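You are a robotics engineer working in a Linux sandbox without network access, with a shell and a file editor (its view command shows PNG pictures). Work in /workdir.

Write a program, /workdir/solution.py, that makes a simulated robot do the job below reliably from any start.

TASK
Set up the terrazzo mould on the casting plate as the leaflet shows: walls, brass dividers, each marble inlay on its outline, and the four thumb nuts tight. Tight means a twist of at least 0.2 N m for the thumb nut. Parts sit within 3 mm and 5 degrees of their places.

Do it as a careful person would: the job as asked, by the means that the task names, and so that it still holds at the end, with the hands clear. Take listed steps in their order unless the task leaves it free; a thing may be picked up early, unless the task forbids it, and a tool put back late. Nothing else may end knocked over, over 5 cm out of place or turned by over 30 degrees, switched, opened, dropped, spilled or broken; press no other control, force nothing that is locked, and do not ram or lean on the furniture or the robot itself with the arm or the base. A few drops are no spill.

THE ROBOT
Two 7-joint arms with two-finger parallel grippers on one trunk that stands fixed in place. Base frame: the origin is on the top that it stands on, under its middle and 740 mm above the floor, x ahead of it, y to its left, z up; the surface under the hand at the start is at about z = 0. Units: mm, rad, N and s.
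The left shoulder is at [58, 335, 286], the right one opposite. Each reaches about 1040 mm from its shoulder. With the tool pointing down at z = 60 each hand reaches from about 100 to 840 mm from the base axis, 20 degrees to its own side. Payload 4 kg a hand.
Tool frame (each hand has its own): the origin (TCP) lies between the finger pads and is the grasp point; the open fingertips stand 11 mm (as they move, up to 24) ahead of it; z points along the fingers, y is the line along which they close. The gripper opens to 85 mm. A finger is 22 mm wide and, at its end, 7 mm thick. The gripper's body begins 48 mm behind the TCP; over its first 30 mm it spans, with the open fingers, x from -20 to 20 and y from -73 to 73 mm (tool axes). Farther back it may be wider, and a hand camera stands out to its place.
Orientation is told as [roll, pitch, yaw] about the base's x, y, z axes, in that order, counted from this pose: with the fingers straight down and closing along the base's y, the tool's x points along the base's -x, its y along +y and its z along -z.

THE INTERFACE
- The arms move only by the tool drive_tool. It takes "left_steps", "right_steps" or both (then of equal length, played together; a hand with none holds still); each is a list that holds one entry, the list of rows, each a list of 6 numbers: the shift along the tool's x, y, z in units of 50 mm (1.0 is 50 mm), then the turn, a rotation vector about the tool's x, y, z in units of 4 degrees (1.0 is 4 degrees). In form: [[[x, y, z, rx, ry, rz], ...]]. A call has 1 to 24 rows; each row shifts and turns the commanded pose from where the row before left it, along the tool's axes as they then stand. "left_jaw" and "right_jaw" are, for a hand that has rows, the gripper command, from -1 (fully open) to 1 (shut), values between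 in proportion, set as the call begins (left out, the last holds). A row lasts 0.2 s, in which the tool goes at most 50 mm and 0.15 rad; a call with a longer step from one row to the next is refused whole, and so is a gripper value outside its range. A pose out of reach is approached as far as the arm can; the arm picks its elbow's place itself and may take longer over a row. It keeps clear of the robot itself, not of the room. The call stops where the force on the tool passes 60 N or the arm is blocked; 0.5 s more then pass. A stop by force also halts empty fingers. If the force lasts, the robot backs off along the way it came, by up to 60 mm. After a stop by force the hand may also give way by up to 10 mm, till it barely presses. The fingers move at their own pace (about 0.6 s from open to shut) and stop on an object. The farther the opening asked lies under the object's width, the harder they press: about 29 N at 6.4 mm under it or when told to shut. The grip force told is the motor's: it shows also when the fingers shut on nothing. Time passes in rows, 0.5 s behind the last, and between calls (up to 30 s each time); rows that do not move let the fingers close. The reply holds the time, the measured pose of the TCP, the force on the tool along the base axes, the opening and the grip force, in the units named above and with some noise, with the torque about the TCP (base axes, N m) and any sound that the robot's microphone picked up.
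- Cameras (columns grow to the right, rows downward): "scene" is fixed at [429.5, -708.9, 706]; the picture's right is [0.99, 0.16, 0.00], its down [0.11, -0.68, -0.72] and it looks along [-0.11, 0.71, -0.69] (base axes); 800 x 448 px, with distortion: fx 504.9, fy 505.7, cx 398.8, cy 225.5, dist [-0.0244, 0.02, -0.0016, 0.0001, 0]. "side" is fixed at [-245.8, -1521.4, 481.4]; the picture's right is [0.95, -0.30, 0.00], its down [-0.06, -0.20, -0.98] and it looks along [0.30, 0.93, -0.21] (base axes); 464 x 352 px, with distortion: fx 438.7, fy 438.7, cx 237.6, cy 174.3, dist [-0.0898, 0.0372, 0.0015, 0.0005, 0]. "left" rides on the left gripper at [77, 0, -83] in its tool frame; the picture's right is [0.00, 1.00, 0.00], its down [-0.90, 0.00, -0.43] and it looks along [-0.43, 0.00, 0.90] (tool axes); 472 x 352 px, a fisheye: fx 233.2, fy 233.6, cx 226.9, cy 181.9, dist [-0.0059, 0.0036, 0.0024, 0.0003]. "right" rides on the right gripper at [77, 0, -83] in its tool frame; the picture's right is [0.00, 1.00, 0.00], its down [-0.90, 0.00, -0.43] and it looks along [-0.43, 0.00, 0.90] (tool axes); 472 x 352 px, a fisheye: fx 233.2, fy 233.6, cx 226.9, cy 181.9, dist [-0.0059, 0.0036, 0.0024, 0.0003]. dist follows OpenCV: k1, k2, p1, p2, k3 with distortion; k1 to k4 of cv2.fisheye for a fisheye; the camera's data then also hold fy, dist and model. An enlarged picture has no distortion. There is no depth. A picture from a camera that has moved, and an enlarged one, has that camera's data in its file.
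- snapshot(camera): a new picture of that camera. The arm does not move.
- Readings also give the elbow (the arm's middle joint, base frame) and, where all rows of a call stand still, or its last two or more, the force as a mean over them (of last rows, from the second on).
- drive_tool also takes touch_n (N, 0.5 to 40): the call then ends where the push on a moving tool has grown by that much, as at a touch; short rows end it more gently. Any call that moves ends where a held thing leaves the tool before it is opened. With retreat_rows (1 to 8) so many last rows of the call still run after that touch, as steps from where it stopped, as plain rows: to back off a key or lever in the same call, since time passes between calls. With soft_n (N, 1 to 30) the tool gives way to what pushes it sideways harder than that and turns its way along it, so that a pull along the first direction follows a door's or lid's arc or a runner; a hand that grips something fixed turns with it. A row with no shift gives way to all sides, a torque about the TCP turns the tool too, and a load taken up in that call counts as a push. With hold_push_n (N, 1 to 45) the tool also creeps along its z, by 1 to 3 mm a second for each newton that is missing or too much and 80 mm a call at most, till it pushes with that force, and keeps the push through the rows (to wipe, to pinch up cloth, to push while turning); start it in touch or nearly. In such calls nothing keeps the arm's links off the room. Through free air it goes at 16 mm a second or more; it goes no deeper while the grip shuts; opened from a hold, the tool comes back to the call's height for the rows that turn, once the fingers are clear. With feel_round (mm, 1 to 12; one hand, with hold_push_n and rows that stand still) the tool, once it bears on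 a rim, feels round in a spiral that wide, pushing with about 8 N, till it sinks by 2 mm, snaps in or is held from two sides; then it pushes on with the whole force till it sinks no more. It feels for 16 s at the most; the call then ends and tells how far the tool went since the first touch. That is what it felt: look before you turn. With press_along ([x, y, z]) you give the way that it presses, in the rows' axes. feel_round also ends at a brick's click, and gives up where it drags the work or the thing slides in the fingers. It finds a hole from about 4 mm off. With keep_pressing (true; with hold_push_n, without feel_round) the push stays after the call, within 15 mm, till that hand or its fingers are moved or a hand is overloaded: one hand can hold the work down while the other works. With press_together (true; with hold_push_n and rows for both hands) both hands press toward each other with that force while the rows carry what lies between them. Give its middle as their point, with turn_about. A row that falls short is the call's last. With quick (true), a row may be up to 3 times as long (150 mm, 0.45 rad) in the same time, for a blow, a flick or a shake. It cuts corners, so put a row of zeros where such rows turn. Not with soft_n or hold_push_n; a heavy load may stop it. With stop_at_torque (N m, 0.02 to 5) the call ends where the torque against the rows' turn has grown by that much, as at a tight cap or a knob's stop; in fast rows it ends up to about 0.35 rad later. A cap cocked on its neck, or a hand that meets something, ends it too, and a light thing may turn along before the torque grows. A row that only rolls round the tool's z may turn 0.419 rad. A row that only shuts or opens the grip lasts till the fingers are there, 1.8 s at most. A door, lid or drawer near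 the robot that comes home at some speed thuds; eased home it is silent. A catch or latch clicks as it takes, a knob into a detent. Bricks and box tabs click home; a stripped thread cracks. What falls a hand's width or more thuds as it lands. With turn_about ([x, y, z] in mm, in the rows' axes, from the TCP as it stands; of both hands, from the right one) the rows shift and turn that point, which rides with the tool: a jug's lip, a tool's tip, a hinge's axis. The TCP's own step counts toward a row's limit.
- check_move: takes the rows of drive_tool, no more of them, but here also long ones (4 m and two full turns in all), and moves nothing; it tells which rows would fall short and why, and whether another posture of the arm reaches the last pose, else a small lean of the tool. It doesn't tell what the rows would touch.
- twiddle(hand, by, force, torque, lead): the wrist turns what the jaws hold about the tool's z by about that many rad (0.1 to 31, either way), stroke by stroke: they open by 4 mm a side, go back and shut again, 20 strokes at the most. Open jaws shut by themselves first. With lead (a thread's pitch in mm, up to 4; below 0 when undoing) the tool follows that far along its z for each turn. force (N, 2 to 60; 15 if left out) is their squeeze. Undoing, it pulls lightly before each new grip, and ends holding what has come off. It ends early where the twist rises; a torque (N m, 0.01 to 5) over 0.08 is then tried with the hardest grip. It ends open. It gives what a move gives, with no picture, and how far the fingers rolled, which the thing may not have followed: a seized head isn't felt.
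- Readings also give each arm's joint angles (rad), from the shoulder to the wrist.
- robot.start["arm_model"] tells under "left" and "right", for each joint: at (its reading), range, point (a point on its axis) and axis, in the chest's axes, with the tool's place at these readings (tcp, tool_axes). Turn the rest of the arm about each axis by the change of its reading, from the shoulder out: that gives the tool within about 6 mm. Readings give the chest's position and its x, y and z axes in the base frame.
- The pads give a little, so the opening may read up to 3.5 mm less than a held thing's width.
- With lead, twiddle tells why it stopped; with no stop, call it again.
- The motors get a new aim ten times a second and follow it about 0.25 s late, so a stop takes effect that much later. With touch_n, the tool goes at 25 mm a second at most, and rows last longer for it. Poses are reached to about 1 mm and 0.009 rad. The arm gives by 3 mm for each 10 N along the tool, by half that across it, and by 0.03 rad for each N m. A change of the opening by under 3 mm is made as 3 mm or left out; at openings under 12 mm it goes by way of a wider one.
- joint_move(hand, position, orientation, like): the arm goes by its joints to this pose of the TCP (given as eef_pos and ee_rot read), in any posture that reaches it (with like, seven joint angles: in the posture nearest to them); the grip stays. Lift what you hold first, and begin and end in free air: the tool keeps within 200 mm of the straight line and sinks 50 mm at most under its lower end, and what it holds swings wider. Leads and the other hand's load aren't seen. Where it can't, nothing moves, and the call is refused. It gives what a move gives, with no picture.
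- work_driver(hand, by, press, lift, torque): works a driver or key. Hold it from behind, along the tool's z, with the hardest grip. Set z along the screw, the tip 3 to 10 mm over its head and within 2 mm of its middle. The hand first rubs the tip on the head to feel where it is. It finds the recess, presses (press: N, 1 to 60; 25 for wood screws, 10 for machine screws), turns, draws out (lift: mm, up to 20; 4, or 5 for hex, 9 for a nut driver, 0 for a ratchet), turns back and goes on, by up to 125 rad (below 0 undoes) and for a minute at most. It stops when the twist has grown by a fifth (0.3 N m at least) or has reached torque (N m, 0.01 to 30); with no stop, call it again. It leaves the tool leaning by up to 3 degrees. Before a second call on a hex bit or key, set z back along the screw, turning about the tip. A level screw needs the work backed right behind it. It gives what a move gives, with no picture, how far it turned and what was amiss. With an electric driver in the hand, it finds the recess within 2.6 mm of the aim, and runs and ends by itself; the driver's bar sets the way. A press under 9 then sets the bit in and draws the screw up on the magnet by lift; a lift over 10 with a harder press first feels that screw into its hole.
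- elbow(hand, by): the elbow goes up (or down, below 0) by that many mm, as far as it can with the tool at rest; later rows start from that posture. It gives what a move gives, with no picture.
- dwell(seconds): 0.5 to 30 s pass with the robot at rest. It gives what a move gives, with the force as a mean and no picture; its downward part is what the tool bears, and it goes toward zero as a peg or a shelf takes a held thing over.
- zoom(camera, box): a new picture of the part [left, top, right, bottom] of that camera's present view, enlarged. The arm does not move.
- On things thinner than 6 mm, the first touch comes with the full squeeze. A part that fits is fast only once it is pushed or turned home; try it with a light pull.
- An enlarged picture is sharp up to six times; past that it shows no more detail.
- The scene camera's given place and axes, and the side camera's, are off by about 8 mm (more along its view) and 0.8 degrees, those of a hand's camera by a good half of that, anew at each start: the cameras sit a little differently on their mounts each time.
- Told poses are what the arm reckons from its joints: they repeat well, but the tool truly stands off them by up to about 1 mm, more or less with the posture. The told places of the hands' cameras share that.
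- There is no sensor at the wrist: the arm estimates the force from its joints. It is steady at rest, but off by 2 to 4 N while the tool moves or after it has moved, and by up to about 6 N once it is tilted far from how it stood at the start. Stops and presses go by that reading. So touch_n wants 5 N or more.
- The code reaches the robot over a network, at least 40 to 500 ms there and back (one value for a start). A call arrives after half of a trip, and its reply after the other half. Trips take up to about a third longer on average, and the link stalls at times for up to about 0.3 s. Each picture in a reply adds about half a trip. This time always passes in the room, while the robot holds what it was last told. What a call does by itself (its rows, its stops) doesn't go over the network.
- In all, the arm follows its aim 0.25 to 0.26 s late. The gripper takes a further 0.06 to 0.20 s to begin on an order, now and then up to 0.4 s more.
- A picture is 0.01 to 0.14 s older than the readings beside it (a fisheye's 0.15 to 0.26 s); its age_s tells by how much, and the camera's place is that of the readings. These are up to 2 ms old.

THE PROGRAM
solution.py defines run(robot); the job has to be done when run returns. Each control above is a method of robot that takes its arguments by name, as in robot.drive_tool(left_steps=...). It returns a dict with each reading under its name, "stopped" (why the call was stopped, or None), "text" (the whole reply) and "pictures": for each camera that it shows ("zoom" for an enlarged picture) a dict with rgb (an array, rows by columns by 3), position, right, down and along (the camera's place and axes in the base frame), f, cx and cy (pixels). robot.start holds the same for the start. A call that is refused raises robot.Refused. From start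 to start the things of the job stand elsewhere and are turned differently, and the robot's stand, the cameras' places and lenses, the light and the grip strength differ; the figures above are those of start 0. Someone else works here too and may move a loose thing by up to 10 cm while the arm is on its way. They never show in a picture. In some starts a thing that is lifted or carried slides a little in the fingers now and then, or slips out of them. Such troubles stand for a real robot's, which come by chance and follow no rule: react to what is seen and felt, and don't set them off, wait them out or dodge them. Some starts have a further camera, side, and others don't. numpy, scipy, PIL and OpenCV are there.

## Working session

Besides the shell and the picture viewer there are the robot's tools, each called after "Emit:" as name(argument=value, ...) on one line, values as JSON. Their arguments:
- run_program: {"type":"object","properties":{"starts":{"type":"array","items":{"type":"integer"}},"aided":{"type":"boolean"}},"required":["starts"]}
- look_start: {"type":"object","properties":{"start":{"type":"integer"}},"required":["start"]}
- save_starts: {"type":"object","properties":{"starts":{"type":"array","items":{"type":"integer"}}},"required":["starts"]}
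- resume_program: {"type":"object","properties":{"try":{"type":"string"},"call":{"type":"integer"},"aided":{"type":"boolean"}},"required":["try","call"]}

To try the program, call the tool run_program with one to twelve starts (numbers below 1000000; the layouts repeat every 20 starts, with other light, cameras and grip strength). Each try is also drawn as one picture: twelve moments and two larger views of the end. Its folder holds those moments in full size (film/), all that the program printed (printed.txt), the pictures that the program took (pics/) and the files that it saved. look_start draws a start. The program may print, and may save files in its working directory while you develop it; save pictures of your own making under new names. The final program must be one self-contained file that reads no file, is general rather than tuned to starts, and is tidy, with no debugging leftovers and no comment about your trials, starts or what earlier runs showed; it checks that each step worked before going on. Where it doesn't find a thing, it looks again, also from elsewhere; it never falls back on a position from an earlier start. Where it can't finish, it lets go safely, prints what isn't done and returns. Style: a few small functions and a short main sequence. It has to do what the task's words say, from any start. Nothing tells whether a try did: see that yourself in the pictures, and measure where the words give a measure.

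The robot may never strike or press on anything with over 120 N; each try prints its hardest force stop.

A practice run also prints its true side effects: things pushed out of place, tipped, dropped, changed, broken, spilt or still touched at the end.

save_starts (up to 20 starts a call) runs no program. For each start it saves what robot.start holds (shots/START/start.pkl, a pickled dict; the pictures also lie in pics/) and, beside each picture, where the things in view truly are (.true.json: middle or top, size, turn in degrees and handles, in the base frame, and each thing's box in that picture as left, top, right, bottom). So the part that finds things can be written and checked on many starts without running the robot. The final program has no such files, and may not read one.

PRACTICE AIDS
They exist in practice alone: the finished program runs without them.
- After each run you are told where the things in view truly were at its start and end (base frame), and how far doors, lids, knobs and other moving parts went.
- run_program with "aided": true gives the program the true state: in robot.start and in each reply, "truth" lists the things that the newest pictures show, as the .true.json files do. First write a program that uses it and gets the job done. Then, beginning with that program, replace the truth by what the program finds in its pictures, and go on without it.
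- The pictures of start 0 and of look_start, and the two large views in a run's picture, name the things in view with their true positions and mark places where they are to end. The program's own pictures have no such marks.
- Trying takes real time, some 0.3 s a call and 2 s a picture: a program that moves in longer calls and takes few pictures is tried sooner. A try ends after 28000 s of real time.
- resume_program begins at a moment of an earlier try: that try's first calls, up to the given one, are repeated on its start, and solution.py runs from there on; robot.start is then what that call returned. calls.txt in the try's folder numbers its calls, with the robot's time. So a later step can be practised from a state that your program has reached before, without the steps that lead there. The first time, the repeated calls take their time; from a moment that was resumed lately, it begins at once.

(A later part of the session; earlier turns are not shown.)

```bash
cd /workdir; cat src/8_job.py
```

```text
# ---------------------------------------------------------------- taking a part

TOUCH = 7.0                      # N; the least push that the arm tells from its own noise
PLAIN = 0.6                      # the least score of a small part that hasn't turned in the fingers
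FAINT = 0.32                     # the least score of a part that is partly hidden by the fingers or the mould


def surroundings(kind, pose, margin):
    return apply(pose, grid(*np.outer(kind.half + (margin, margin, 0), (-1, 1))) + (0, 0, kind.half[2]))


def tried_enough(plan, setbacks):
    """Whether this very grasp has failed, or three others with the wrist in the same place."""
    steps = [between(old.grasp @ frame(z=-WRIST), plan.grasp @ frame(z=-WRIST)) for old in setbacks if old.arm is plan.arm]
    return sum(3 if norm(step[3:]) < 0.1 and norm(step[:3]) < 3 else norm(step[:3]) < 30 for step in steps) >= 3


def choose(bench, things, target):
    """The best plan to take one of the things that an arm has a clear way to, and that way."""
    plans = [plans_for(bench.arms, thing, target, bench.solids(but=thing)) for thing in things]
    for plan in heapq.merge(*plans, key=lambda plan: plan.cost):
        if not tried_enough(plan, bench.setbacks):
            bench.make_way(plan.arm)
            route = plan.arm.route(plan.hover, bench.solids())
            if route and plan.arm.reaches(route + [plan.grasp]):
                return plan, route
            bench.setbacks.append(plan)
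    bench.setbacks.clear()
    bench.doubt(things[0])
    raise Trouble(f"the fingers can't get at the {things[0].kind.name}", drag_clear(bench, things[0], target))


def poise(bench, arm, press, thing):
    """Brings the shut fingertips just over the pose in which they are to press on the thing."""
    bench.make_way(arm)
    arm.open_to(0)
    arm.travel(raised(press, 30), bench.solids() + thing.solids)
    arm.settle(raised(press, 8))


def drag_clear(bench, thing, target):
    """Presses the shut fingertips on the thing and draws it to where it has more room; gives it as it should then lie."""
    with contextlib.suppress(Trouble):
        arm, press, shift = best_drag(bench.arms, thing, target, bench.solids())
        poise(bench, arm, press, thing)
        if arm.line(raised(press, -10), step=1.5, touch_n=TOUCH):
            thing = Thing(thing.kind, frame(*shift) @ thing.pose)
            arm.line(frame(*shift) @ arm.pose, step=2 + norm(shift) / 50, hold_push_n=TOUCH + 1)
        arm.line(raised(arm.pose, 40), step=6)
    return thing


def press_home(bench, thing):
    """Presses down the higher end of a wall or divider that is caught aslant in its place."""
    end = thing.pose @ frame(np.copysign(0.7 * thing.kind.half[0], thing.pose[2, 0]))
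    height = end[2, 3] - PLATE_TOP
    bench.doubt(thing)
    for arm, press in pressing(bench.arms, Thing(thing.kind, end), np.array([0, 0, -height]), bench.solids()):
        poise(bench, arm, press, thing)
        arm.line(raised(press, -height - 8), step=1.5, touch_n=3 * TOUCH)
        arm.line(raised(press, 40), step=6)
    raise Trouble(f"the {thing.kind.name} is caught in its place", thing)


@contextlib.contextmanager
def trying(bench, plan):
    """Notes the plan as a setback if it fails."""
    try:
        yield
    except Trouble:
        bench.setbacks.append(plan)
        raise


def approach(bench, things, target):
    """Brings a hand over one of the things, has a close look at it and gives the plan to take it."""
    things, looked = [thing for thing in things if thing.kind.righted or bench.on_plate(thing)] or things, None
    for _ in range(3):
        plan, route = choose(bench, things, target)
        arm, thing = plan.arm, plan.thing
        if looked is arm and norm(between(arm.pose, plan.hover) / [20, 20, 20, 0.3, 0.3, 0.6]) < 1:
            break
        with trying(bench, plan):
            arm.open_to(max(plan.opening, 50))
            arm.follow(route)
            arm.move(plan.hover)
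        bench.review([arm.view_of(surroundings(thing.kind, thing.pose, 22))])
        if thing not in bench.loose:
            raise Trouble(f"the {thing.kind.name} isn't where it was", thing)
        things, looked = [thing], arm
    return plan


def last_look(bench, plan, shut):
    """Corrects the plan by what the hand sees from close by, before or after the fingers shut; gives that view."""
    kind, solids = plan.thing.kind, bench.solids(but=plan.thing)
    views = [plan.arm.view_of(surroundings(kind, plan.pose, 8))]
    slack = [1.5, 1.5, 0, 0, 0, 0.015] if shut else [2.5, 2.5, 0, 0, 0, 0.01 + 0.7 / kind.half[0]]
    seen = fit(views, kind.gripped, plan.pose, slack, solids)
    least = FAINT if shut else SURE if kind.small else max(FAINT, score_elsewhere(views, seen, solids) - 0.12)
    if seen.score < least:
        bench.doubt(plan.thing)
        raise Trouble(f"the {kind.name} isn't where it was", plan.thing)
    plan.pose = plan.thing.pose = seen.pose
    return views[0]


def side_matches(bench, cube):
    """Looks at the cube's sides; gives for each how much it is marbled like a top, and the pose with x towards it."""
    for way in (cube.pose @ spin for spin in RED.turns):
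        for arm, pose in lookout(bench, apply(way, [20, 0, 0]), way[2, 3] + 70, heading(way)):
            with contextlib.suppress(Trouble):
                bench.visit(arm, pose)
                view = arm.view_of(surroundings(RED, way, 12))
                seen = fit([view], RED, way, [3, 3, 0, 0, 0, 0.07], bench.solids(but=cube))
                yield vein_match(veins_of(view, seen.pose, PI / 2), bench.veins), way


def check_top(bench, cube, view):
    """Makes sure by its veins that a square inlay hasn't tumbled; if one of its sides was its top, notes that."""
    veins = veins_of(view, cube.pose)
    if not bench.veins or vein_match(veins, bench.veins) > 0.6:
        return bench.veins.append(veins)
    match, way = max(side_matches(bench, cube), key=lambda side: side[0], default=(0, None))
    if match > 0.65:
        cube.kind, cube.pose = TUMBLED, way
    else:
        bench.veins.append(veins)
    raise Trouble(f"the {RED.name} shows another face")


def reach_for(plan):
    """Lowers the open fingers round the thing; round a thin one, till they touch what it lies on."""
    arm, kind = plan.arm, plan.thing.kind
    arm.line(plan.grasp, step=3, touch_n=1.6 * TOUCH)
    if norm(between(arm.pose, plan.grasp)[:3]) > 3:
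        raise Trouble(f"the fingers don't get round the {kind.name}")
    if kind.height < 6:
        arm.line(raised(plan.grasp, -5), step=0.5, touch_n=0.75 * TOUCH)
    else:
        arm.settle(plan.grasp)


def close_on(bench, plan):
    arm, kind = plan.arm, plan.thing.kind
    arm.open_to(0)
    try:
        if not max(1, width_of(kind) - 5) < arm.gap < width_of(kind) + 2:
            bench.doubt(plan.thing)
            raise Trouble(f"the fingers missed the {kind.name}", plan.thing)
        centred = arm.pose @ inverse(plan.grip)
        plan.pose = centred @ motion(between(centred, plan.pose) * [1, 0, 1, 0, 1, 0]) @ squaring(kind, plan.grip)
        last_look(bench, plan, shut=True)
    except Trouble:
        arm.open_to(plan.opening)
        raise
    bench.loose.remove(plan.thing)
    arm.load = Thing(kind, inverse(arm.pose) @ plan.pose)


def pick(bench, plan):
    arm, kind = plan.arm, plan.thing.kind
    tips = apply(plan.grip, [0, 0, tip_reach(plan.opening)])[2]
    back = frame(*plan.way * (38 - tips) / plan.way[2])
    with trying(bench, plan):
        arm.open_to(plan.opening)
        arm.move(back @ plan.grasp)
        view = last_look(bench, plan, shut=False)
        if kind is RED:
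            check_top(bench, plan.thing, view)
        arm.settle(back @ plan.grasp)
        reach_for(plan)
        close_on(bench, plan)
        arm.move(back @ arm.pose, step=8)


# ---------------------------------------------------------------- setting a part down

def let_go(arm, gap):
    arm.load = None
    arm.open_to(max(gap, arm.gap))
    start = arm.pose
    arm.drive([raised(start, height) for height in (3, 6, 10, 15, 20, 30, 45, 55, 55)])


def hand_over(bench, giver):
    """Passes a long part that lay flat to the other hand, which takes it by its faces."""
    taker, load = giver.mate, righted(giver.load)
    options = [(giver.route(give, bench.solids(), 150), take) for give, take in meetings(giver, load)[:6]]
    route, take = next((option for option in options if option[0] and giver.reaches(option[0])), (None, None))
    giver.follow(route)
    giver.settle(route[-1])
    taker.open_to(width_of(load.kind) + 24)
    taker.travel(take @ frame(z=-70), bench.solids(), 150)
    giver.open_to(0)
    taker.move(take, step=8)
    taker.settle(take)
    taker.open_to(0)
    taker.load, giver.load = Thing(load.kind, inverse(taker.pose) @ giver.pose @ load.pose), None
    giver.open_to(giver.gap + 20)
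    giver.move(giver.pose @ frame(z=-70), step=15)
    bench.park(giver)


def stand_up(bench, arm):
    """Readies a fallen load to be set down upright, if its grip allows; gives the arm that then holds it."""
    kind = arm.load.kind
    if kind.righted and not kind.small:
        hand_over(bench, arm)
        return arm.mate
    if kind.righted and rights(kind, inverse(arm.load.pose) @ frame(z=-0.8)):
        arm.load = righted(arm.load)
    return arm


def set_down(bench, arm, target):
    """Stands the load on a free spot, from which it can be taken to the target."""
    kind, spot = arm.load.kind, free_spot(arm, target, bench.solids())
    end = arm.holding(spot)
    arm.travel(raised(end, 40), bench.solids())
    arm.move(raised(end, 20))
    arm.line(raised(end, -8), step=2, touch_n=TOUCH)
    bench.loose.append(Thing(kind, spot))
    let_go(arm, release_gap(kind) + 10)


# ---------------------------------------------------------------- setting a part in the mould

STUD_PUSH = {SIDE_WALL: 12.0, NUT: TOUCH}    # N; the push that takes a part with holes down the studs


def held_as_seen(arm, views, solids, pushed):
    """The load as the views have it. It may have slid down or swung between the pads, the more so once pushed."""
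    kind, pose = arm.load.kind, arm.held.pose
    pivot = frame(*(inverse(arm.load.pose) @ frame(z=tip_reach(arm.gap) - 6))[:3, 3] * [1, 0, 1])
    model, swing, thing = kind.gripped.moved(inverse(pivot)), 0.13 * (abs(pivot[0, 3]) > 10), None
    ways = [(0, [0], [0.05, 1, 0.5, 0, 0, 0.012]), (0.1, [0, -5, -10, 5], [0.05, 1, 3, 0, swing, 0.012])]
    for margin, rises, slack in ways if kind.small else ways + [(0.08 if pushed else 0.2, [0, -5], [3, 1.5, 3, 0, 0.13, 0.015])]:
        seen = best(fit(views, model, raised(pose @ pivot, rise), slack, solids) for rise in rises)
        if thing is None or seen.score > thing.score + margin:
            thing = Thing(kind, seen.pose @ inverse(pivot), seen.score)
    return thing


def sight(bench, arm, target, pushed=False):
    """Notes how the load lies in the hand; gives the pose of its target as the same picture has it."""
    kind = arm.load.kind
    round_target = apply(target, grid([-45, 45], [-45, 45], [0]))
    views = [arm.view_of(np.vstack([apply(arm.held.pose, kind.top * [1.25, 1, 1]), round_target]))]
    thing = held_as_seen(arm, views, bench.solids(), pushed)
    if thing.score < (PLAIN if kind.small and len(bench.setbacks) < 2 else FAINT):
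        raise Trouble(f"the {kind.name} isn't seen upright in the hand")
    arm.load.pose = inverse(arm.pose) @ thing.pose
    return bench.sight_place(views, target, thing.solids)


def entry_height(kind):
    """How far over its place a thing first meets the mould."""
    return {SIDE_WALL: STUD, NUT: STUD - SIDE_WALL.height}.get(kind, SIDE_WALL.height)


def height_over(arm, target):
    """How far the higher end of the load is over its place, given that the lower end can't be under it."""
    ends = apply(inverse(target) @ arm.held.pose, np.outer((-1, 1), [arm.load.kind.half[0], 0, 0]))[:, 2]
    return min(ends.max(), ends.sum())


def is_home(arm, target):
    """Whether the load rests in its place, or a nut on its thread."""
    kind = arm.load.kind
    return height_over(arm, target) <= (entry_height(kind) - 3 if kind is NUT else 2 + kind.half[0] / 100)


def lower(arm, target):
    """Lowers the load till it bears; one that catches on a stud is felt onto it."""
    kind, entry = arm.load.kind, entry_height(arm.load.kind)
    arm.settle(arm.holding(raised(target, entry + 4)))
    blocked = arm.line(arm.holding(raised(target, entry - 9)), step=1.5, touch_n=TOUCH)
    if not blocked and kind is not NUT:
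        arm.settle(arm.holding(raised(target, entry - 9)))
        arm.line(arm.holding(raised(target, -5)), step=2, touch_n=TOUCH)
    if kind in STUD_PUSH and not is_home(arm, target):
        arm.drive([arm.pose] * 2, hold_push_n=STUD_PUSH[kind], feel_round=3)


def set_in(bench, arm, target):
    """Aims the load by sight and lowers it into its place, a little to one side or the other if it doesn't go in."""
    kind, entry = arm.load.kind, entry_height(arm.load.kind)
    arm.travel(arm.holding(raised(target, entry + 21)), bench.solids())
    for nudge in ((0, 0), (-1, 0), (0, 0), (-0.5, -1), (-0.5, 1), (1, 0)):
        arm.move(arm.holding(raised(target, entry + 21)), step=10)
        seen = sight(bench, arm, target)
        arm.move(arm.holding(raised(seen, entry + 4)))
        seen = sight(bench, arm, target) @ frame(*nudge)
        lower(arm, seen)
        if not is_home(arm, seen):
            sight(bench, arm, target, pushed=True)
        if is_home(arm, seen):
            return
        arm.move(arm.holding(raised(seen, height_over(arm, seen))), step=2)    # levelled first, or it may bind
        arm.move(arm.holding(raised(seen, entry + 8)), step=4)
    raise Trouble(f"the {kind.name} doesn't go in")


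def tighten(arm):
    """Runs the nut down its stud till it takes twice the twist that counts as tight."""
    nut, arm.load = arm.held, None
    for _ in range(6):
        stopped = arm.call("twiddle", hand=arm.name, by=31, force=15, torque=0.4, lead=1.25)["stopped"]
        if "torque" in (stopped or ""):
            return
    raise Trouble("the thumb nut doesn't get tight", nut)


def inspect(bench, arm, kind, target):
    """Enters the part as placed if the hand that set it sees it in its place."""
    views = [arm.view_of(surroundings(kind, target, 35))]
    place = bench.sight_place(views, target, Thing(kind, target).solids)
    if seen_off(views, Thing(kind, place), bench.solids(), FAINT) > (2.0 if kind in INLAYS else 2.8):
        raise Trouble(f"the {kind.name} isn't seen in its place", Thing(kind, target))
    bench.placed.append(Thing(kind, target))
    bench.setbacks.clear()


# ---------------------------------------------------------------- the job

def bring(bench, kind, target):
    """Takes a part of the kind to the target, or to a spot from which that is easier; or first finds one."""
    things = [thing for thing in bench.loose if thing.kind.part is kind]
    if not things:
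        return look_for(bench, kind)
    for thing in things:
        if bench.doubts(thing) < 2 and any(hangs_at(thing, home) for home in bench.homes(thing.kind)):
            return press_home(bench, thing)
    plan = approach(bench, things, target)
    pick(bench, plan)
    arm, end = stand_up(bench, plan.arm), plan.target
    if arm is not plan.arm:
        _, end = best_target(arm, kind, inverse(arm.load.pose), target, bench.solids())
    if end is None or arm.load.kind is not kind:
        return set_down(bench, arm, target)
    with trying(bench, plan):
        set_in(bench, arm, end)
    if kind is NUT:
        tighten(arm)
    let_go(arm, release_gap(kind))
    inspect(bench, arm, kind, end)


def free_hands(bench):
    """Raises the hands off the bench and sets down what they hold."""
    for arm in bench.arms:
        if arm.pose[2, 3] < 110:
            arm.line(raised(arm.pose, 115 - arm.pose[2, 3]), step=6)
        if arm.load:
            bench.park(arm.mate)
            set_down(bench, arm, bench.plate @ bench.vacant(PLACES)[0][1])


def recover(bench, trouble):
    """Frees the hands, then looks for the part that is lost, or at the place where the hand met trouble."""
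    busy = max(bench.arms, key=lambda arm: norm(between(arm.pose, arm.rest)[:3]))
    point, bench.lost = busy.pose[:3, 3], trouble.lost or bench.lost
    free_hands(bench)
    if trouble.lost:
        look_for(bench, trouble.lost.kind.part)
    else:
        look_closer(bench, point, 290 if len(bench.setbacks) % 3 == 2 else 170)


def build(bench, places):
    """Fills the places in their order, whatever goes wrong on the way, till a look from three sides finds all filled."""
    trouble = None
    for _ in range(20 + 3 * len(bench.vacant(places))):
        try:
            if trouble:
                recover(bench, trouble)
            trouble = None
            for kind, place in bench.vacant(places)[:1]:
                bring(bench, kind, bench.plate @ place)
            if not bench.vacant(places):
                look_closer(bench, bench.plate[:3, 3], 170)
            if not bench.vacant(places):
                return
        except Trouble as caught:
            trouble = caught
        if bench.vain_searches > 2:
            break
    raise trouble or Trouble("the parts don't get into their places")


def withdraw(bench):
    with contextlib.suppress(Trouble):
        free_hands(bench)
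    for arm in bench.arms:
        with contextlib.suppress(Trouble):
            bench.park(arm)


def run(robot):
    bench = Bench(robot)
    try:
        look_round(bench)
        for places in itertools.accumulate(STEPS):
            build(bench, places)
    except Trouble as trouble:
        left = ", ".join(kind.name for kind, _ in bench.vacant(PLACES))
        print(f"Not done, as {trouble}. Still to be set: {left}.")
    withdraw(bench)
```

```bash
cd /workdir; cat src/7_bench.py; cat resume_tail.py; sed -n 150,190p src/4_finding.py
```

```text
# ---------------------------------------------------------------- keeping track of the bench

class Bench:
    """The arms, and what is known of the things round them."""

    def __init__(self, robot):
        readings = dict(robot.start)
        self.arms = left, right = [Arm(robot, name, readings) for name in ("left", "right")]
        left.mate, right.mate = right, left
        self.plate = None
        self.furniture, self.loose, self.placed = [], [], []
        self.doubted = []        # things seen from afar that a close look didn't bear out
        self.setbacks = []       # plans that didn't work for the part now in turn
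        self.lost = None         # the part that went missing last, as it lay before
        self.veins = []          # the marbling on top of the square inlays
        self.vain_searches = 0

    @property
    def things(self):
        return self.furniture + self.loose + self.placed

    def solids(self, but=None):
        return [TABLE, *TRUNK, *(arm.column for arm in self.arms), *solids_of(thing for thing in self.things if thing is not but)]

    def missing(self, kind):
        return kind.count - sum(thing.kind.part is kind for thing in self.loose + self.placed)

    def vacant(self, places):
        return [(kind, place) for kind, place in places
                if not any(thing.kind is kind and norm(between(self.plate @ place, thing.pose)[:3]) < 5 for thing in self.placed)]

    def homes(self, kind):
        """The poses in which a part of the kind would fill a vacant place."""
        return [self.plate @ place @ spin for other, place in self.vacant(PLACES) if other is kind for spin in kind.turns]

    def on_plate(self, thing):
        return clearance(apply(thing.pose, thing.kind.skin) * [1, 1, 0], Thing(PLATE, self.plate).solids) < 0.5

    def park(self, arm):
        try:
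            if norm(between(arm.pose, arm.rest)[:3]) > 15:
                arm.travel(arm.rest, self.solids(), lowest=150 if self.furniture else HIGH)
        finally:
            if arm.wound and arm.pose[2, 3] > HIGH - 30:
                arm.unwind()

    def make_way(self, arm):
        self.park(arm.mate)
        if arm.wound:
            self.park(arm)

    def visit(self, arm, pose):
        self.make_way(arm)
        arm.travel(pose, self.solids(), lowest=0 if self.furniture else HIGH)

    def doubts(self, thing):
        return sum(old.kind is thing.kind and norm(between(old.pose, thing.pose)[:3]) < 8 for old in self.doubted)

    def belief(self, thing):
        """A found thing's score, less what speaks against it. A fallen wall's top is told by how it pointed before."""
        doubts = self.doubts(thing)
        if thing.kind.righted in WALLS and self.lost and self.lost.kind.part is thing.kind.part:
            doubts += thing.lengthwise @ self.lost.lengthwise < 0
        return thing.score - 0.1 * doubts

    def enter(self, found):
        """Notes the likeliest of the things found, as far as such parts are missing. A nut isn't placed by its looks."""
        for thing in sorted(found, key=self.belief, reverse=True):
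            wanted = self.belief(thing) > SURE and self.missing(thing.kind.part) > 0
            if wanted and room_along(thing, solids_of(self.loose + self.placed)) > 4:
                homes = [Thing(thing.kind, home) for home in self.homes(thing.kind)
                         if thing.kind is not NUT and sits_at(thing, home)]
                self.placed += homes[:1]
                self.loose += [] if homes else [thing]

    def find_level(self, views, part, any_way):
        """The ways in which the part may stand, or with any_way also lie, on the bench, the rack or the plate."""
        stands = [(kind, floor) for kind in [part] + lies_of(part) for floor in (0, PLATE_TOP)] if any_way else [(part, 0)]
        stands += [(part, RACK.height)] * (part in DIVIDERS)
        return [thing for kind, floor in stands for thing in find(views, kind, floor, self.solids())]

    def find_hanging(self, views, part):
        """The ways in which a long part may be caught aslant in a vacant place."""
        slack = [1.5, 1.5, 12, 0.03, 18 / part.half[0], 0.01]
        return [] if part.small else [examine(views, part, raised(home, 12), slack, self.solids()) for home in self.homes(part)]

    def doubt(self, thing):
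        self.loose.remove(thing)
        self.doubted.append(thing)

    def review(self, views):
        """Corrects the loose things that these views show, and forgets those that are gone."""
        for thing in list(self.loose):
            solids = self.solids(but=thing)
            if share_in_view(views, thing, solids) > 0.5:
                kind = thing.kind
                ways = [frame()] if kind.righted in [*WALLS, RED] else spins_of(kind, PI)
                along = 1 if self.on_plate(thing) and not kind.small else 8      # the mould's edges may pass for its ends
                slack = [along, 8, 0, 0, 0, 8 / kind.half[0]]
                fits = [examine(views, kind, thing.pose @ way, slack, solids, 0.65) for way in ways]
                seen = best(fits) if best(fits).score > SURE else fits[0]       # a poor fit doesn't turn it round
                if seen.score < SURE * 0.8:
                    self.doubt(thing)
                else:
                    thing.pose = seen.pose
                    thing.kind = lie_of_wall(views, thing, solids) if kind.righted in WALLS else kind

    def mould(self):
        """The plate with its walls and dividers, as one thing to look for."""
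        parts = [Thing(thing.kind, inverse(self.plate) @ thing.pose) for thing in self.placed]
        edges = [moved_edges(part.pose, part.kind.edges) for part in parts if not part.kind.small]
        return Kind("mould", "white", PLATE.outline, 0, 2, 1, np.vstack([PLATE.edges, *edges]), core=solids_of(parts))

    def sight_place(self, views, target, solids):
        """The pose of a place on the plate as these views have it."""
        seen = fit(views, self.mould(), self.plate, [3, 3, 0, 0, 0, 0.012], solids)
        if seen.score < 0.3:
            raise Trouble("the plate isn't seen")
        return seen.pose @ inverse(self.plate) @ target

    def check(self, views):
        """Strikes off the walls, dividers and inlays that views from several sides don't show in their places."""
        shown = [thing for thing in self.placed if thing.kind is not NUT
                 and sum(share_in_view([view], thing, self.solids(but=thing)) for view in views) > 1.2]
        with contextlib.suppress(Trouble):
            shift = self.sight_place(views, frame(), ())
            for thing in shown:
                if seen_off(views, Thing(thing.kind, shift @ thing.pose), self.solids(but=thing), SURE) > 2.5:
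                    self.placed.remove(thing)


def station(arm, x, y, spin):
    return frame(x, arm.side * y, HIGH, arm.side * spin) @ DOWN


def survey(bench, spin):
    views = []
    for arm in bench.arms:
        for x, y in ((380, 480), (340, 240), (400, 0)):
            bench.visit(arm, station(arm, x, y, spin))
            views += arm.wide_views()
    return views


def learn_camera(bench, arm, plate):
    """Calibrates the hand's camera on the plate's outlines; gives the plate's pose."""
    bearing, views = arm.polar(plate @ DOWN)[1], []
    marks = apply(plate, grid([-110, 110], [-50, 50], [0]))
    stops = ((2.3, 200, -60), (1.5, 120, -20), (0.8, 200, 20), (-0.8, 200, 20), (-1.5, 120, -20), (-2.3, 200, -60))
    for spin, height, ahead in stops:
        pose = frame(*plate[:2, 3], height, bearing + spin) @ frame(ahead) @ DOWN
        pose = arm.unpolar(np.minimum(arm.polar(pose), [620, *[np.inf] * 5]))
        bench.park(arm.mate)
        arm.travel(pose, bench.solids(), lowest=0 if views else HIGH)
        arm.move(pose)
        views.append(arm.view_of(marks))
    return calibrate(arm.camera, views, plate)


def find_bearings(bench, views):
    """Finds the plate, learns the cameras on it and notes the furniture."""
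    guess = find_plate(views)
    poses = [learn_camera(bench, arm, guess) for arm in bench.arms[::-1]]
    bench.plate = poses[0] @ motion(between(*poses) / 2)
    bench.furniture = [Thing(PLATE, bench.plate)]
    bench.furniture += find_furniture(views, bench.plate, bench.solids())


def look_round(bench):
    """Looks the bench over and notes where things stand; from other sides too, as long as one is missing."""
    views = []
    for spin in (PI / 2, 0.4, -0.8):
        with contextlib.suppress(Trouble):
            views += survey(bench, spin)
            if not bench.furniture:
                find_bearings(bench, views)
            for part in filter(bench.missing, PARTS):
                bench.enter(bench.find_level(views, part, any_way=False))
        if not any(map(bench.missing, PARTS)):
            return
    if not bench.furniture:
        raise Trouble("the casting plate isn't found")


def lookout(bench, point, height, spin):
    """The handiest arm and pose from which to look down on the point, if there is any."""
    stops = [(arm, frame(*point[:2], height + rise, spin + swing) @ frame(-back) @ DOWN, abs(back) + rise + 30 * abs(swing))
             for arm in bench.arms for back, rise, swing in grid((0, 50, -50, 100), (0, 70), (0, 0.6, -0.6))]
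    stops = [(cost + norm(between(arm.pose, pose)[:3]) / 4, arm, pose) for arm, pose, cost in stops
             if arm.strain(pose) < 2 and clearance(apply(pose, hand_points(85)), bench.solids()) > 20]
    return [stop[1:] for stop in heapq.nsmallest(1, stops, key=lambda stop: stop[0])]


def look_from(bench, arm, pose):
    with contextlib.suppress(Trouble):
        bench.visit(arm, pose)
    arm.open_to(85)
    return arm.wide_views()


def look_closer(bench, point, height):
    """Looks at the point from three sides, which shows the parts near it however they lie."""
    views = [view for spin in (-2.1, 0, 2.1) for stop in lookout(bench, point, height, spin) for view in look_from(bench, *stop)]
    if views:
        bench.check(views)
        bench.review(views)
        for part in filter(bench.missing, PARTS):
            alike = solids_of(thing for thing in bench.things if thing.kind.colour == part.colour)
            aslant = find_leaning(views, part, bench.solids(), alike) + bench.find_hanging(views, part)
            bench.enter(bench.find_level(views, part, any_way=True) + aslant)


def look_over(bench, arm, spin):
    """Looks for the missing parts on the arm's half of the bench."""
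    stops = [station(arm, x, y, spin) for x, y in ((330, 110), (560, 330), (330, 560), (480, 60))]
    views = [view for stop in stops if arm.strain(stop) < np.inf for view in look_from(bench, arm, stop)]
    for part in filter(bench.missing, PARTS):
        bench.enter(bench.find_level(views, part, any_way=True))


def look_for(bench, part):
    """Looks from one place after another, first where it was lost, till a missing part of the kind is found."""
    low, wanted = 140 + part.half[0] / 2, bench.missing(part)
    offsets = {PLATE: (-70, 70), RACK: (0,)}
    points = [apply(thing.pose, [x, 0, 0]) for thing in bench.furniture for x in offsets.get(thing.kind, ())]
    looks = [(look_over, arm, spin) for spin in (0.3, -1.2, 2.2) for arm in bench.arms]
    looks[2:2] = [(look_closer, point, low) for point in points]
    if bench.lost and bench.lost.kind.part is part:
        looks[:0] = [(look_closer, bench.lost.pose[:3, 3], height) for height in (low, 290)]
    for look, *where in looks:
        look(bench, *where)
        if bench.missing(part) < max(1, wanted):
            return
    bench.doubted.clear()
    bench.vain_searches += 1
    raise Trouble(f"a {part.name} isn't found")
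def _resume(robot, tag, n):
    import glob
    d = '/workdir/runs/' + tag.replace('_', '_start'); st0 = _pickle.load(open('/workdir/shots/%s/start.pkl' % tag.split('_')[1], 'rb'))
    robot.start = {**st0, **robot.start, 'pictures': st0['pictures'], 'arm_model': st0['arm_model']}
    b = Bench(robot); sts = []
    with open(d + '/states.pkl', 'rb') as f:
        with contextlib.suppress(EOFError):
            while True: sts.append(_pickle.load(f))
    _restore(b, [s for s in sts if s['n'] <= n][-1]); _S['n'] = n
    return b
    up, down = lies_of(thing.kind.part)
    slots = fit(views, replace(up, edges=slot_lines(up.part)), thing.pose, [1.5, 0.1, 0, 0, 0, 0], solids)
    return up if slots.score > 0.3 else down


def score_elsewhere(views, thing, solids):
    """How well a long part fits at best when it is shifted along its length."""
    slides = np.outer(np.arange(20, 101, 16), (1, -1)).ravel()
    return best(fit(views, thing.kind, thing.pose @ frame(slide), [8, 1.5, 0, 0, 0, 0.005], solids) for slide in slides).score


def sits_at(thing, pose):
    """Whether a part that was found anew has this pose, as far as its fit can tell."""
    spin = 0.05 if thing.kind.symmetry else PI
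    bounds = [1.5, 1.5, 2.5, 0.07, 0.07, spin] if thing.kind.small else [7, 2.5, 2.5, 0.1, 0.025, 0.025]
    return (np.abs(between(pose, thing.pose)) < bounds).all()


def hangs_at(thing, pose):
    """Whether a long part has entered the place with this pose, be it aslant."""
    return not thing.kind.small and (np.abs(between(pose, thing.pose)) < [4, 2.5, 25, 0.1, 20 / thing.kind.half[0], 0.025]).all()


def veins_of(view, pose, tip=0.0):
    """The marbling on top of the cube at this pose or, tipped by a quarter turn, on its side towards x."""
    steps = np.arange(-10.5, 10.6, 0.5)
    face = apply(pose @ frame(z=RED.half[2]) @ turn(1, tip), grid(steps, steps, RED.half[2:]))
    green = view.sample(view.pixels(face.reshape(len(steps), -1, 3)))[..., 1]
    return cv2.GaussianBlur(green, (0, 0), 1) - cv2.GaussianBlur(green, (0, 0), 8)


def vein_match(veins, known):
    """How much the marbling is like one of the known ones, any way round; 1 at the most."""
    return max(cv2.matchTemplate(veins, np.rot90(old[3:-3, 3:-3], turns).copy(), cv2.TM_CCOEFF_NORMED).max()
               for old in known for turns in range(4))


def room_round(thing, solids):
    return clearance(apply(thing.pose, np.vstack([thing.kind.top, (0, 0, 2)])), solids)
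```

```bash
cd /workdir; grep -n -A22 "def _restore" dev_tail.py; grep -n -B2 -A16 "def _state" dev_tail.py | head -60; cat exp_tail.py; sed -n 1,140p src/4_finding.py; nproc
```

```text
60:def _restore(b, st):
61-    K = _K; b.plate = st['plate']; _S['n'] = st['n']
62-    for a in b.arms: a.camera.mount, a.camera.balance = st['cams'][a.name]
63-    for k in ('furniture', 'loose', 'placed'): setattr(b, k, [Thing(K[n], p) for n, p in st[k]])
64-_wrap('__init__', after=lambda r, b, robot: _S.update(bench=b), owner=Bench)
65-_wrap('view', after=_saw, owner=Arm)
66-_wrap('fit', after=_fitted)
67-def _quiet(f):
68-    def g(*a, **k):
69-        q = _S.get('quiet'); _S['quiet'] = True; _S['seen'] = [v.number for v in a[1 if isinstance(a[0], Bench) else 0]]
70-        try: return f(*a, **k)
71-        finally: _S['quiet'] = q
72-    return g
73-def _hush(f):
74-    def g(*a, **k):
75-        q = _S.get('quiet'); _S['quiet'] = True
76-        try: r = f(*a, **k); _log('    elsewhere %.2f' % r); return r
77-        finally: _S['quiet'] = q
78-    return g
79-score_elsewhere = _hush(score_elsewhere)
80-Bench.find_level = _quiet(Bench.find_level); Bench.find_hanging = _quiet(Bench.find_hanging); find_leaning = _quiet(find_leaning)
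81-def _brief(t): return (_name(t.kind), round(float(t.score), 2), np.round(_pp(t.pose)).astype(int).tolist(), _true(t, True))
82-def _stock1(r, b, found):
55-        _log('    fit', [v.number for v in views], _name(kind), '%.2f' % t.score, _pp(t.pose), 'd', _tw(guess, t.pose), _true(t))
56-        with open('fits.pkl', 'ab') as f: _pickle.dump(dict(views=[v.number for v in views], kind=_name(kind), guess=guess, slack=slack, pose=t.pose, score=t.score, solids=[(s.pose, s.half, s.corner) for s in solids]), f)
57:def _state(b): return dict(n=_S['n'], plate=b.plate, cams={a.name: (a.camera.mount, a.camera.balance) for a in b.arms}, **{k: [(_name(t.kind), t.pose) for t in getattr(b, k)] for k in ('furniture', 'loose', 'placed')})
58-def _dump(b):
59-    with open('states.pkl', 'ab') as f: _pickle.dump(_state(b), f)
60-def _restore(b, st):
61-    K = _K; b.plate = st['plate']; _S['n'] = st['n']
62-    for a in b.arms: a.camera.mount, a.camera.balance = st['cams'][a.name]
63-    for k in ('furniture', 'loose', 'placed'): setattr(b, k, [Thing(K[n], p) for n, p in st[k]])
64-_wrap('__init__', after=lambda r, b, robot: _S.update(bench=b), owner=Bench)
65-_wrap('view', after=_saw, owner=Arm)
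66-_wrap('fit', after=_fitted)
67-def _quiet(f):
68-    def g(*a, **k):
69-        q = _S.get('quiet'); _S['quiet'] = True; _S['seen'] = [v.number for v in a[1 if isinstance(a[0], Bench) else 0]]
70-        try: return f(*a, **k)
71-        finally: _S['quiet'] = q
72-    return g
73-def _hush(f):
def _main(robot):
    if robot.start['time'] > 1:
        b = _resume(robot, '037_119', 84); del b.loose[1]
        recover(b, Trouble('slipped', Thing(SIDE_WALL, raised(b.plate @ STEPS[0][0][1], 60))))
        build(b, STEPS[0]); return
    b = Bench(robot); look_round(b)
    places = [p for p in INLAY_PLACES if p[0] is RED]; target = b.plate @ places[0][1]
    rng = np.random.default_rng(int(abs(b.loose[0].pose[0, 3]) * 100))
    for cube in [t for t in b.loose if t.kind is RED]:
        try:
            plan = approach(b, [cube], target); plan.arm.open_to(plan.opening); plan.arm.move(raised(plan.grasp, 22))
            check_top(b, cube, last_look(b, plan, shut=False))
            plans = [(next(plans_for(b.arms, Thing(TUMBLED, cube.pose @ s), target, b.solids(but=cube)), None), s) for s in RED.turns]
            good = [s for p, s in plans if p and rights(TUMBLED, p.grip)]; _log('  TIP options', len(good))
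            cube.kind, cube.pose = TUMBLED, cube.pose @ good[rng.integers(len(good))]
            bring(b, RED, target)
        except Trouble as t: recover(b, t)
    _log('==== TIPPED'); build(b, places); _log('TRUTH', [(x['name'], x['centre'], x['yaw'], x['tilt']) for x in sum(_S['recent'], []) if 'square' in x['name']][-2:])


# ---------------------------------------------------------------- finding things on the bench

HUES = {"green": (138, 25, 0.05), "blue": (-117, 25, 0.04), "red": (16, 13, 0.13),    # angle, spread and least strength
        "orange": (46, 9, 0.42), "brass": (75, 12, 0.38)}
SURE = 0.5                       # the score from which a fit is believed
CELL = 1.5                       # mm to a pixel of a plan view
BENCH = grid(np.arange(-120, 800, CELL), np.arange(-700, 700, CELL)).reshape(-1, int(1400 / CELL) + 1, 2)


def plan_view(views, picture_of, z, solids=(), backdrop=()):
    """The mean of the views' pictures, laid on the level plane at height z.

    It leaves out what the solids hide and what is seen against the backdrop's solids.
    """
    points = np.dstack([BENCH, np.full(BENCH.shape[:2], z)])
    total, count = np.zeros((2, *BENCH.shape[:2]), np.float32)
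    for view in views:
        few, eye = points[1::3, 1::3], view.pose[:3, 3]
        seen = view.sees(few, solids) & view.sees(eye + (few - eye) * eye[2] / (eye[2] - z), backdrop)
        seen = cv2.resize(seen.astype(np.float32), BENCH.shape[1::-1]) > 0.5
        total += seen * view.sample(view.pixels(points), picture_of(view))
        count += seen
    return total / (count + 0.05)


def stencil(shapes, yaw, draw):
    """The shapes, turned by yaw and drawn on the plan view's grid, with a sum of one."""
    reach = int(max(norm(shape).max() for shape in shapes) / CELL) + 8
    canvas = np.zeros((2 * reach + 1, 2 * reach + 1), np.uint8)
    turned = [(shape @ frame(yaw=yaw)[:2, :2].T / CELL + reach)[:, ::-1] for shape in shapes]
    draw(canvas, [np.round(shape * 16).astype(np.int32) for shape in turned])
    return canvas.astype(np.float32) / canvas.sum()


def filled(canvas, shapes):
    cv2.fillPoly(canvas, shapes, 255, cv2.LINE_AA, 4)


def outlined(canvas, shapes):
    cv2.polylines(canvas, shapes, True, 255, 1, cv2.LINE_AA, 4)


def best_matches(plans, shapes, yaws, draw, apart):
    """The poses at which the shapes stand out most from their surroundings; `plans` maps heights to plan views."""
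    window, = ndimage.find_objects((sum(plans.values()) > 0).astype(int)) or [np.s_[:1, :1]]
    cells = BENCH[window]
    top, height, top_yaw = np.zeros((3, *cells.shape[:2]), np.float32)
    for yaw in yaws:
        inside = stencil(shapes, yaw, draw)
        around = (cv2.dilate(inside, np.ones((11, 11))) > 0) & (cv2.dilate(inside, np.ones((3, 3))) == 0)
        kernel = inside - 0.8 * around.astype(np.float32) / around.sum()
        for z, plan in plans.items():
            match = cv2.filter2D(plan[window], -1, kernel, borderType=cv2.BORDER_CONSTANT)
            height[match > top], top_yaw[match > top] = z, yaw
            top = np.maximum(top, match)
    peaks = np.argwhere((top == ndimage.maximum_filter(top, int(apart / CELL))) & (top > 0.25 * top.max()))
    peaks = sorted(map(tuple, peaks), key=lambda at: -top[at])
    return [frame(*cells[at], height[at], top_yaw[at]) for at in peaks[:40]]


def find_plate(views):
    plan = cv2.GaussianBlur(plan_view(views, lambda view: view.edge_maps()[8], PLATE_TOP), (0, 0), 1.5)
    guesses = best_matches({PLATE_TOP: plan}, PLATE_MARKS, np.radians(np.arange(-180, 0, 3)), outlined, 40)[:3]
    plate = best(fit([view], PLATE, guess, [12, 12, 12, 0, 0, 0.05]) for guess in guesses for view in views)
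    if plate.score < SURE:
        raise Trouble("the casting plate isn't seen")
    return frame(*plate.pose[:2, 3], PLATE_TOP, heading(plate.pose))


def calibrate(camera, views, guess):
    """Learns the camera's true mount and colour cast from views of the plate; gives the plate's pose."""
    points, sightings, greys = np.c_[grid([-100, -35, 35, 100], [-45, 0, 45]), np.zeros(12)], [], []
    for view in views:
        plate = fit([view], PLATE, guess, [20, 20, 22, 0.025, 0.025, 0.04])
        spots = apply(plate.pose, points)
        if plate.score > SURE and view.sees(spots).any():
            sightings.append((view, view.pixels(spots)))
            greys.append(np.median(view.sample(view.pixels(spots[view.sees(spots)])[None])[0], 0))
    if len(sightings) < 4:
        raise Trouble("the plate's outlines aren't seen")

    def misfit(unknowns):
        camera.mount = told @ motion(unknowns[:6])
        spots = apply(guess @ frame(*unknowns[6:8], 0, unknowns[8]), points)
        return np.r_[np.concatenate([(view.pixels(spots) - seen).ravel() for view, seen in sightings]), unknowns[3:6] * 100]

    told = camera.mount
    unknowns = optimize.least_squares(misfit, np.zeros(9), loss="soft_l1", f_scale=2, x_scale="jac").x
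    grey = np.median(unit(np.array(greys)), 0)
    camera.mount, camera.balance = told @ motion(unknowns[:6]), grey.mean() / grey
    return guess @ frame(*unknowns[6:8], 0, unknowns[8])


def likeness(rgb, colour):
    """How much white-balanced pixels look like the colour, from 0 to 1."""
    logs = np.log(np.maximum(rgb, 0) + 8)
    u, v, light = logs[..., 0] - logs[..., 1], logs[..., 1] - logs[..., 2], logs.mean(-1)
    strength = np.hypot(u, v)
    if colour in ("white", "black"):
        return ramp(strength, 0.19, 0.1) * (ramp(light, 5.05, 5.3) if colour == "white" else ramp(light, 5.35, 5.15))
    hue, spread, faint = HUES[colour]
    off = np.abs(wrap(np.degrees(np.arctan2(v, u)) - hue, 360))
    glare = 0.8 * ramp(light, 5.28, 5.4) * (colour == "brass")
    return np.maximum(ramp(off, spread + 8, spread) * ramp(strength, faint, 1.4 * faint + 0.03), glare)


def ramp(values, zero, one):
    return np.clip((values - zero) / (one - zero), 0, 1).astype(np.float32)


def colour_share(views, thing, solids):
    """The share of the thing that shows its colour: of its top or, as that may glare, of its body."""
    kind, shares = thing.kind, []
    for points in (apply(thing.pose, kind.top), apply(thing.pose, kind.top * [1, 1, 0.2])):
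        seen = [(view, view.pixels(points[view.sees(points, solids)])) for view in views]
        hits = [likeness(view.sample(pixels[None])[0] * view.camera.balance, kind.colour) for view, pixels in seen if len(pixels)]
        shares.append(np.concatenate([np.zeros(6), *hits]).mean())
    return max(shares)


def share_in_view(views, thing, solids):
    points = apply(thing.pose, thing.kind.top * [1.2, 1, 1])
    return np.any([view.sees(points, solids) for view in views], 0).mean()


def wholeness(views, thing, solids):
    """A factor for the score of a thing that is seen only in part."""
    return min(1, share_in_view(views, thing, solids) / 0.85)


def examine(views, kind, guess, slack, solids, colourless=0.0):
    """Fits the thing near the guess; a wrong colour scales its score down to `colourless`."""
    thing = fit(views, kind, guess, slack, solids)
    thing.score *= np.clip(colour_share(views, thing, solids) / 0.5, colourless, 1)
    return thing


def seen_off(views, thing, solids, least):
2
```

```bash
cd /workdir; sed -n 640,800p runs/039_start119/log.txt | grep -v "^     #" | cut -c1-260; ls t9*.py; cat t92.py; ls runs/039_start119/pics | head -20; ls runs/037_start119 runs/039_start119
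```

```text
  checked [736, 737, 743, 744, 748, 749] 
  found side wall [736, 737, 743, 744, 748, 749] [] next [('side wall/1', 0.57, [263, -50, 15, 0, 0, -90]), ('side wall', 0.53, [265, -52, 13, 0, 0, -90])]
  look_closer [263.   6.  15.] 290
  UNWIND
  checked [756, 757, 763, 764, 768, 769] 
  found side wall [756, 757, 763, 764, 768, 769] [] next [('side wall/1', 0.71, [262, -48, 15, 0, 0, 90]), ('side wall/1', 0.66, [262, -55, 15, 0, 0, -90])]
  UNWIND
  found side wall [775, 776, 779, 780, 783, 784, 787, 788] [('side wall', 0.84, [267, -53, 15, 0, 0, -90], '')] next [('side wall/1', 0.73, [264, -52, 15, 0, 0, -90]), ('side wall/1', 0.63, [264, -52, 15, 0, 0, 90])]
PUT side wall [0.0, -70.0] call 788 real 3640
  approach
  plan side wall right c1.2 off0 d18 p0 r0 o39  [266.8, -52.7, 15.0, -0.0, -0.0, -90.0]
    fit [796] long divider 0.84 [333.3, -279.4, 6.0, -0.0, -0.0, 0.3] d [-2.7, 2.4, -0.0, -0.0, -0.0, 0.4] 
    fit [796] black hexagon inlay 0.88 [70.0, -161.4, -0.0, 0.0, -0.0, 3.5] d [-0.5, -0.2, -0.0, 0.0, -0.0, 1.4] 
    fit [796] blue round inlay 0.78 [273.9, -237.4, -0.0, -0.0, -0.0, 0.0] d [-2.8, 2.8, -0.0, 0.0, 0.0, -0.0] 
    fit [796] red square inlay 0.85 [163.9, -39.6, -0.0, -0.0, -0.0, 82.3] d [2.7, -0.5, -0.0, -0.0, -0.0, 0.7] 
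    fit [796] green round inlay 0.77 [159.5, 90.9, 0.0, 0.0, -0.0, -0.0] d [0.1, 1.8, -0.0, -0.0, -0.0, 0.0] 
    fit [796] green round inlay 0.82 [176.4, -118.2, 0.0, 0.0, -0.0, 0.0] d [-0.7, -0.4, -0.0, 0.0, -0.0, 0.0] 
    fit [796] side wall 0.90 [263.6, -50.0, 15.0, 0.0, -0.0, -90.0] d [-2.7, -3.3, 0.0, 0.0, 0.0, 0.0] 
    fit [796] side wall 0.46 [263.4, -51.7, 15.0, 0.0, 0.0, 90.0] d [1.0, 3.4, 0.0, 0.0, -0.0, -0.0] 
  plan side wall right c0.6 off0 d18 p0 r0 o39  [263.6, -50.0, 15.0, 0.0, -0.0, -90.0]
  pick
    fit [800] side wall 0.68 [263.6, -49.7, 15.0, 0.0, -0.0, -89.9] d [-0.3, 0.1, -0.0, -0.0, -0.0, 0.1] 
    elsewhere 0.47
    settled [0.3, -0.2, -0.5, 0.2, -0.1, 0.2]
    settled [-0.0, -0.5, 0.2, -0.2, 0.1, 0.2]
    fit [805] side wall 0.55 [263.5, -49.3, 15.0, -0.1, -0.0, -90.1] d [-0.4, -1.0, 0.0, -0.0, 0.0, -0.3] 
  set_in
    held 809 side wall 0.66 [264.5, -49.9, 77.2, 0.2, 0.0, -90.1] d [0.0, -0.0, -0.4, 0.0, 0.0, -0.0] 
    fit [809] mould 0.96 [334.2, -49.0, 15.0, 0.0, 0.0, -90.1] d [-1.2, 0.2, 0.0, 0.0, 0.0, -0.1] 
    held 811 side wall 0.64 [264.0, -49.1, 60.0, 0.2, -0.1, -90.0] d [0.0, 0.0, -0.1, 0.0, 0.0, 0.0] 
    fit [811] mould 0.94 [333.8, -49.3, 15.0, 0.0, 0.0, -90.1] d [-0.9, -0.2, 0.0, 0.0, 0.0, -0.0] 
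    settled [-0.1, -0.1, -0.3, 0.2, 0.1, 0.1]
    settled [-0.1, 0.4, -0.1, 0.2, -0.0, -0.0]
  inspect
    fit [818] mould 0.96 [333.6, -49.2, 15.0, -0.0, 0.0, -90.0] d [-1.0, -0.4, -0.0, -0.0, 0.0, 0.0] 
    fit [818] side wall 0.83 [263.2, -48.6, 15.0, -0.0, 0.0, -90.1] d [-0.6, -0.4, -0.0, 0.0, 0.0, -0.0] 
PUT side wall [0.0, 70.0] call 818 real 3729
  approach
  plan side wall left c3.6 off0 d18 p0 r0 o32  [334.6, 173.9, -0.0, -0.0, -0.0, -179.4]
    fit [825] side wall 0.86 [335.8, 173.2, -0.0, -0.0, -0.0, 180.0] d [-1.2, 0.8, 0.0, 0.0, 0.0, -0.6] 
    fit [825] side wall 0.54 [335.9, 173.4, -0.0, 0.0, 0.0, -0.1] d [1.3, -0.6, -0.0, 0.0, -0.0, -0.7] 
    fit [825] end wall 0.84 [346.7, 136.3, -0.0, 0.0, -0.0, 2.4] d [1.2, -0.2, 0.0, -0.0, -0.0, 0.0] 
    fit [825] end wall 0.70 [347.5, 136.3, -0.0, -0.0, 0.0, -177.7] d [-2.0, 0.2, 0.0, 0.0, -0.0, -0.0] 
    fit [825] red square inlay 0.85 [216.6, 342.4, 0.0, 0.0, -0.0, 53.7] d [0.9, -1.3, -0.0, -0.0, -0.0, -0.4] 
    fit [825] red square inlay 0.82 [166.2, -42.1, -0.0, -0.0, -0.0, 82.1] d [-2.1, -2.6, 0.0, -0.0, 0.0, -0.1] 
    fit [825] thumb nut 0.91 [266.5, 321.6, -0.0, -0.0, 0.0, 0.0] d [0.5, -0.3, -0.0, -0.0, -0.0, 0.0] 
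  plan side wall left c3.4 off25 d18 p0 r0 o32  [335.8, 173.2, -0.0, -0.0, -0.0, 180.0]
    fit [830] side wall 0.87 [335.7, 173.0, -0.0, -0.0, -0.0, -180.0] d [0.1, 0.1, 0.0, 0.0, 0.0, 0.1] 
    fit [830] side wall 0.49 [336.7, 173.2, -0.0, 0.0, 0.0, 0.0] d [0.9, 0.1, 0.0, 0.0, 0.0, 0.1] 
    fit [830] end wall 0.83 [346.5, 136.1, -0.0, 0.0, -0.0, 2.4] d [-0.3, -0.1, 0.0, 0.0, -0.0, 0.0] 
    fit [830] end wall 0.70 [346.8, 136.2, -0.0, -0.0, 0.0, -177.6] d [-0.1, 0.1, 0.0, 0.0, -0.0, 0.0] 
    fit [830] red square inlay 0.82 [215.9, 342.2, -0.0, -0.0, -0.0, 54.0] d [-0.5, 0.5, -0.0, -0.0, -0.0, 0.4] 
    fit [830] thumb nut 0.91 [167.5, 342.5, 0.0, -0.0, -0.0, 0.0] d [0.1, -0.4, -0.0, -0.0, -0.0, 0.0] 
    fit [830] thumb nut 0.89 [266.0, 321.4, -0.0, -0.0, -0.0, 0.0] d [-0.5, -0.2, -0.0, -0.0, -0.0, 0.0] 
  plan side wall left c3.4 off25 d18 p0 r0 o32  [335.7, 173.0, -0.0, -0.0, -0.0, -180.0]
  pick
    fit [834] side wall 0.66 [335.5, 173.6, -0.0, -0.0, -0.0, 180.0] d [0.2, -0.6, -0.0, -0.0, 0.0, -0.1] 
    elsewhere 0.61
    settled [0.5, -0.4, 0.0, -0.2, 0.0, 0.0]
    settled [-0.1, -0.4, 0.8, -0.2, -0.1, 0.0]
    fit [837] side wall 0.55 [335.3, 172.5, -0.0, -0.2, 0.0, -179.9] d [0.2, 0.9, -0.0, -0.0, 0.0, 0.2] 
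  set_in
    held 841 side wall 0.61 [404.0, -50.3, 76.5, 0.3, -0.0, 89.8] d [-0.0, 0.1, -0.7, 0.0, 0.0, -0.1] 
    fit [841] mould 0.91 [333.5, -51.1, 15.0, -0.0, -0.0, -90.0] d [0.8, -0.5, 0.0, -0.0, -0.0, 0.0] 
    held 843 side wall 0.64 [403.1, -51.2, 60.2, -0.1, 0.2, 90.2] d [-0.0, -0.0, -0.1, 0.0, 0.0, 0.0] 
    fit [843] mould 0.90 [333.0, -51.0, 15.0, -0.0, -0.0, -90.1] d [0.8, -1.0, 0.0, -0.0, -0.0, -0.0] 
    settled [0.0, -0.2, -0.1, -0.1, -0.2, 0.3]
    settled [0.2, 0.3, 0.5, -0.1, 0.0, 0.1]
  inspect
    fit [848] mould 0.92 [334.0, -51.1, 15.0, -0.0, -0.0, -90.1] d [0.9, -0.1, 0.0, -0.0, -0.0, -0.0] 
    fit [848] side wall 0.71 [403.6, -51.7, 15.0, 0.0, 0.0, 89.9] d [-0.4, 0.3, 0.0, -0.0, 0.0, 0.0] 
  look_closer [334. -50.  15.] 170
  checked [851, 852, 858, 859, 863, 864] si 0.48 inf; si 0.39 inf;
  !! STRUCK [('side wall', 1.0, [264, -50, 15, 0, 0, -90], ''), ('side wall', 1.0, [404, -50, 15, 0, 0, 90], '')]
t9.py
t90.py
t91.py
t92.py
t93.py
import time
from replay import *
np.set_printoptions(precision=2,suppress=True,linewidth=170)
st=pickle.load(open('runs/037_start119/states.pkl','rb')); K={k.name:k for k in PARTS+[PLATE,RACK,JAR,LEAFLET,BACK]}
b=Bench(FakeRobot(119)); b.plate=st['plate']
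for a in b.arms: a.camera.mount,a.camera.balance=st['cams'][a.name]
for k in('furniture','loose'): setattr(b,k,[Thing(K[n],p) for n,p in st[k]])
del b.loose[1]
F={int(f.split('/')[-1].split('_')[0]):f for f in files('037_119')}
for ns in((111,112,115,116,121,122),(130,131,134,135,140,141),(148,149,156,157,162,163),(171,172,176,177,181,182)):
  for arm in b.arms:
    V=[view_at(F[n],arm,st['told'][arm.name]) for n in ns]; t0=time.time()
    H=b.find_hanging(V,SIDE_WALL)
    print(ns[0],arm.name,[(round(t.score,2),between(h,t.pose)*[1,1,1,57,57,57],hangs_at(t,h)) for t,h in zip(H,b.homes(SIDE_WALL))],'%.1fs'%(time.time()-t0))
1001_zoom.json
1001_zoom.png
1002_zoom.json
1002_zoom.png
1005_zoom.json
1005_zoom.png
1006_zoom.json
1006_zoom.png
1012_zoom.json
1012_zoom.png
1013_zoom.json
1013_zoom.png
1016_zoom.json
1016_zoom.png
1017_zoom.json
1017_zoom.png
1022_zoom.json
1022_zoom.png
1023_zoom.json
1023_zoom.png
runs/037_start119:
calls.txt
film
film.png
pics
printed.txt
solution.py
states.pkl

runs/039_start119:
calls.txt
film
film.png
fits.pkl
log.txt
pics
printed.txt
solution.py
states.pkl
views.pkl
```

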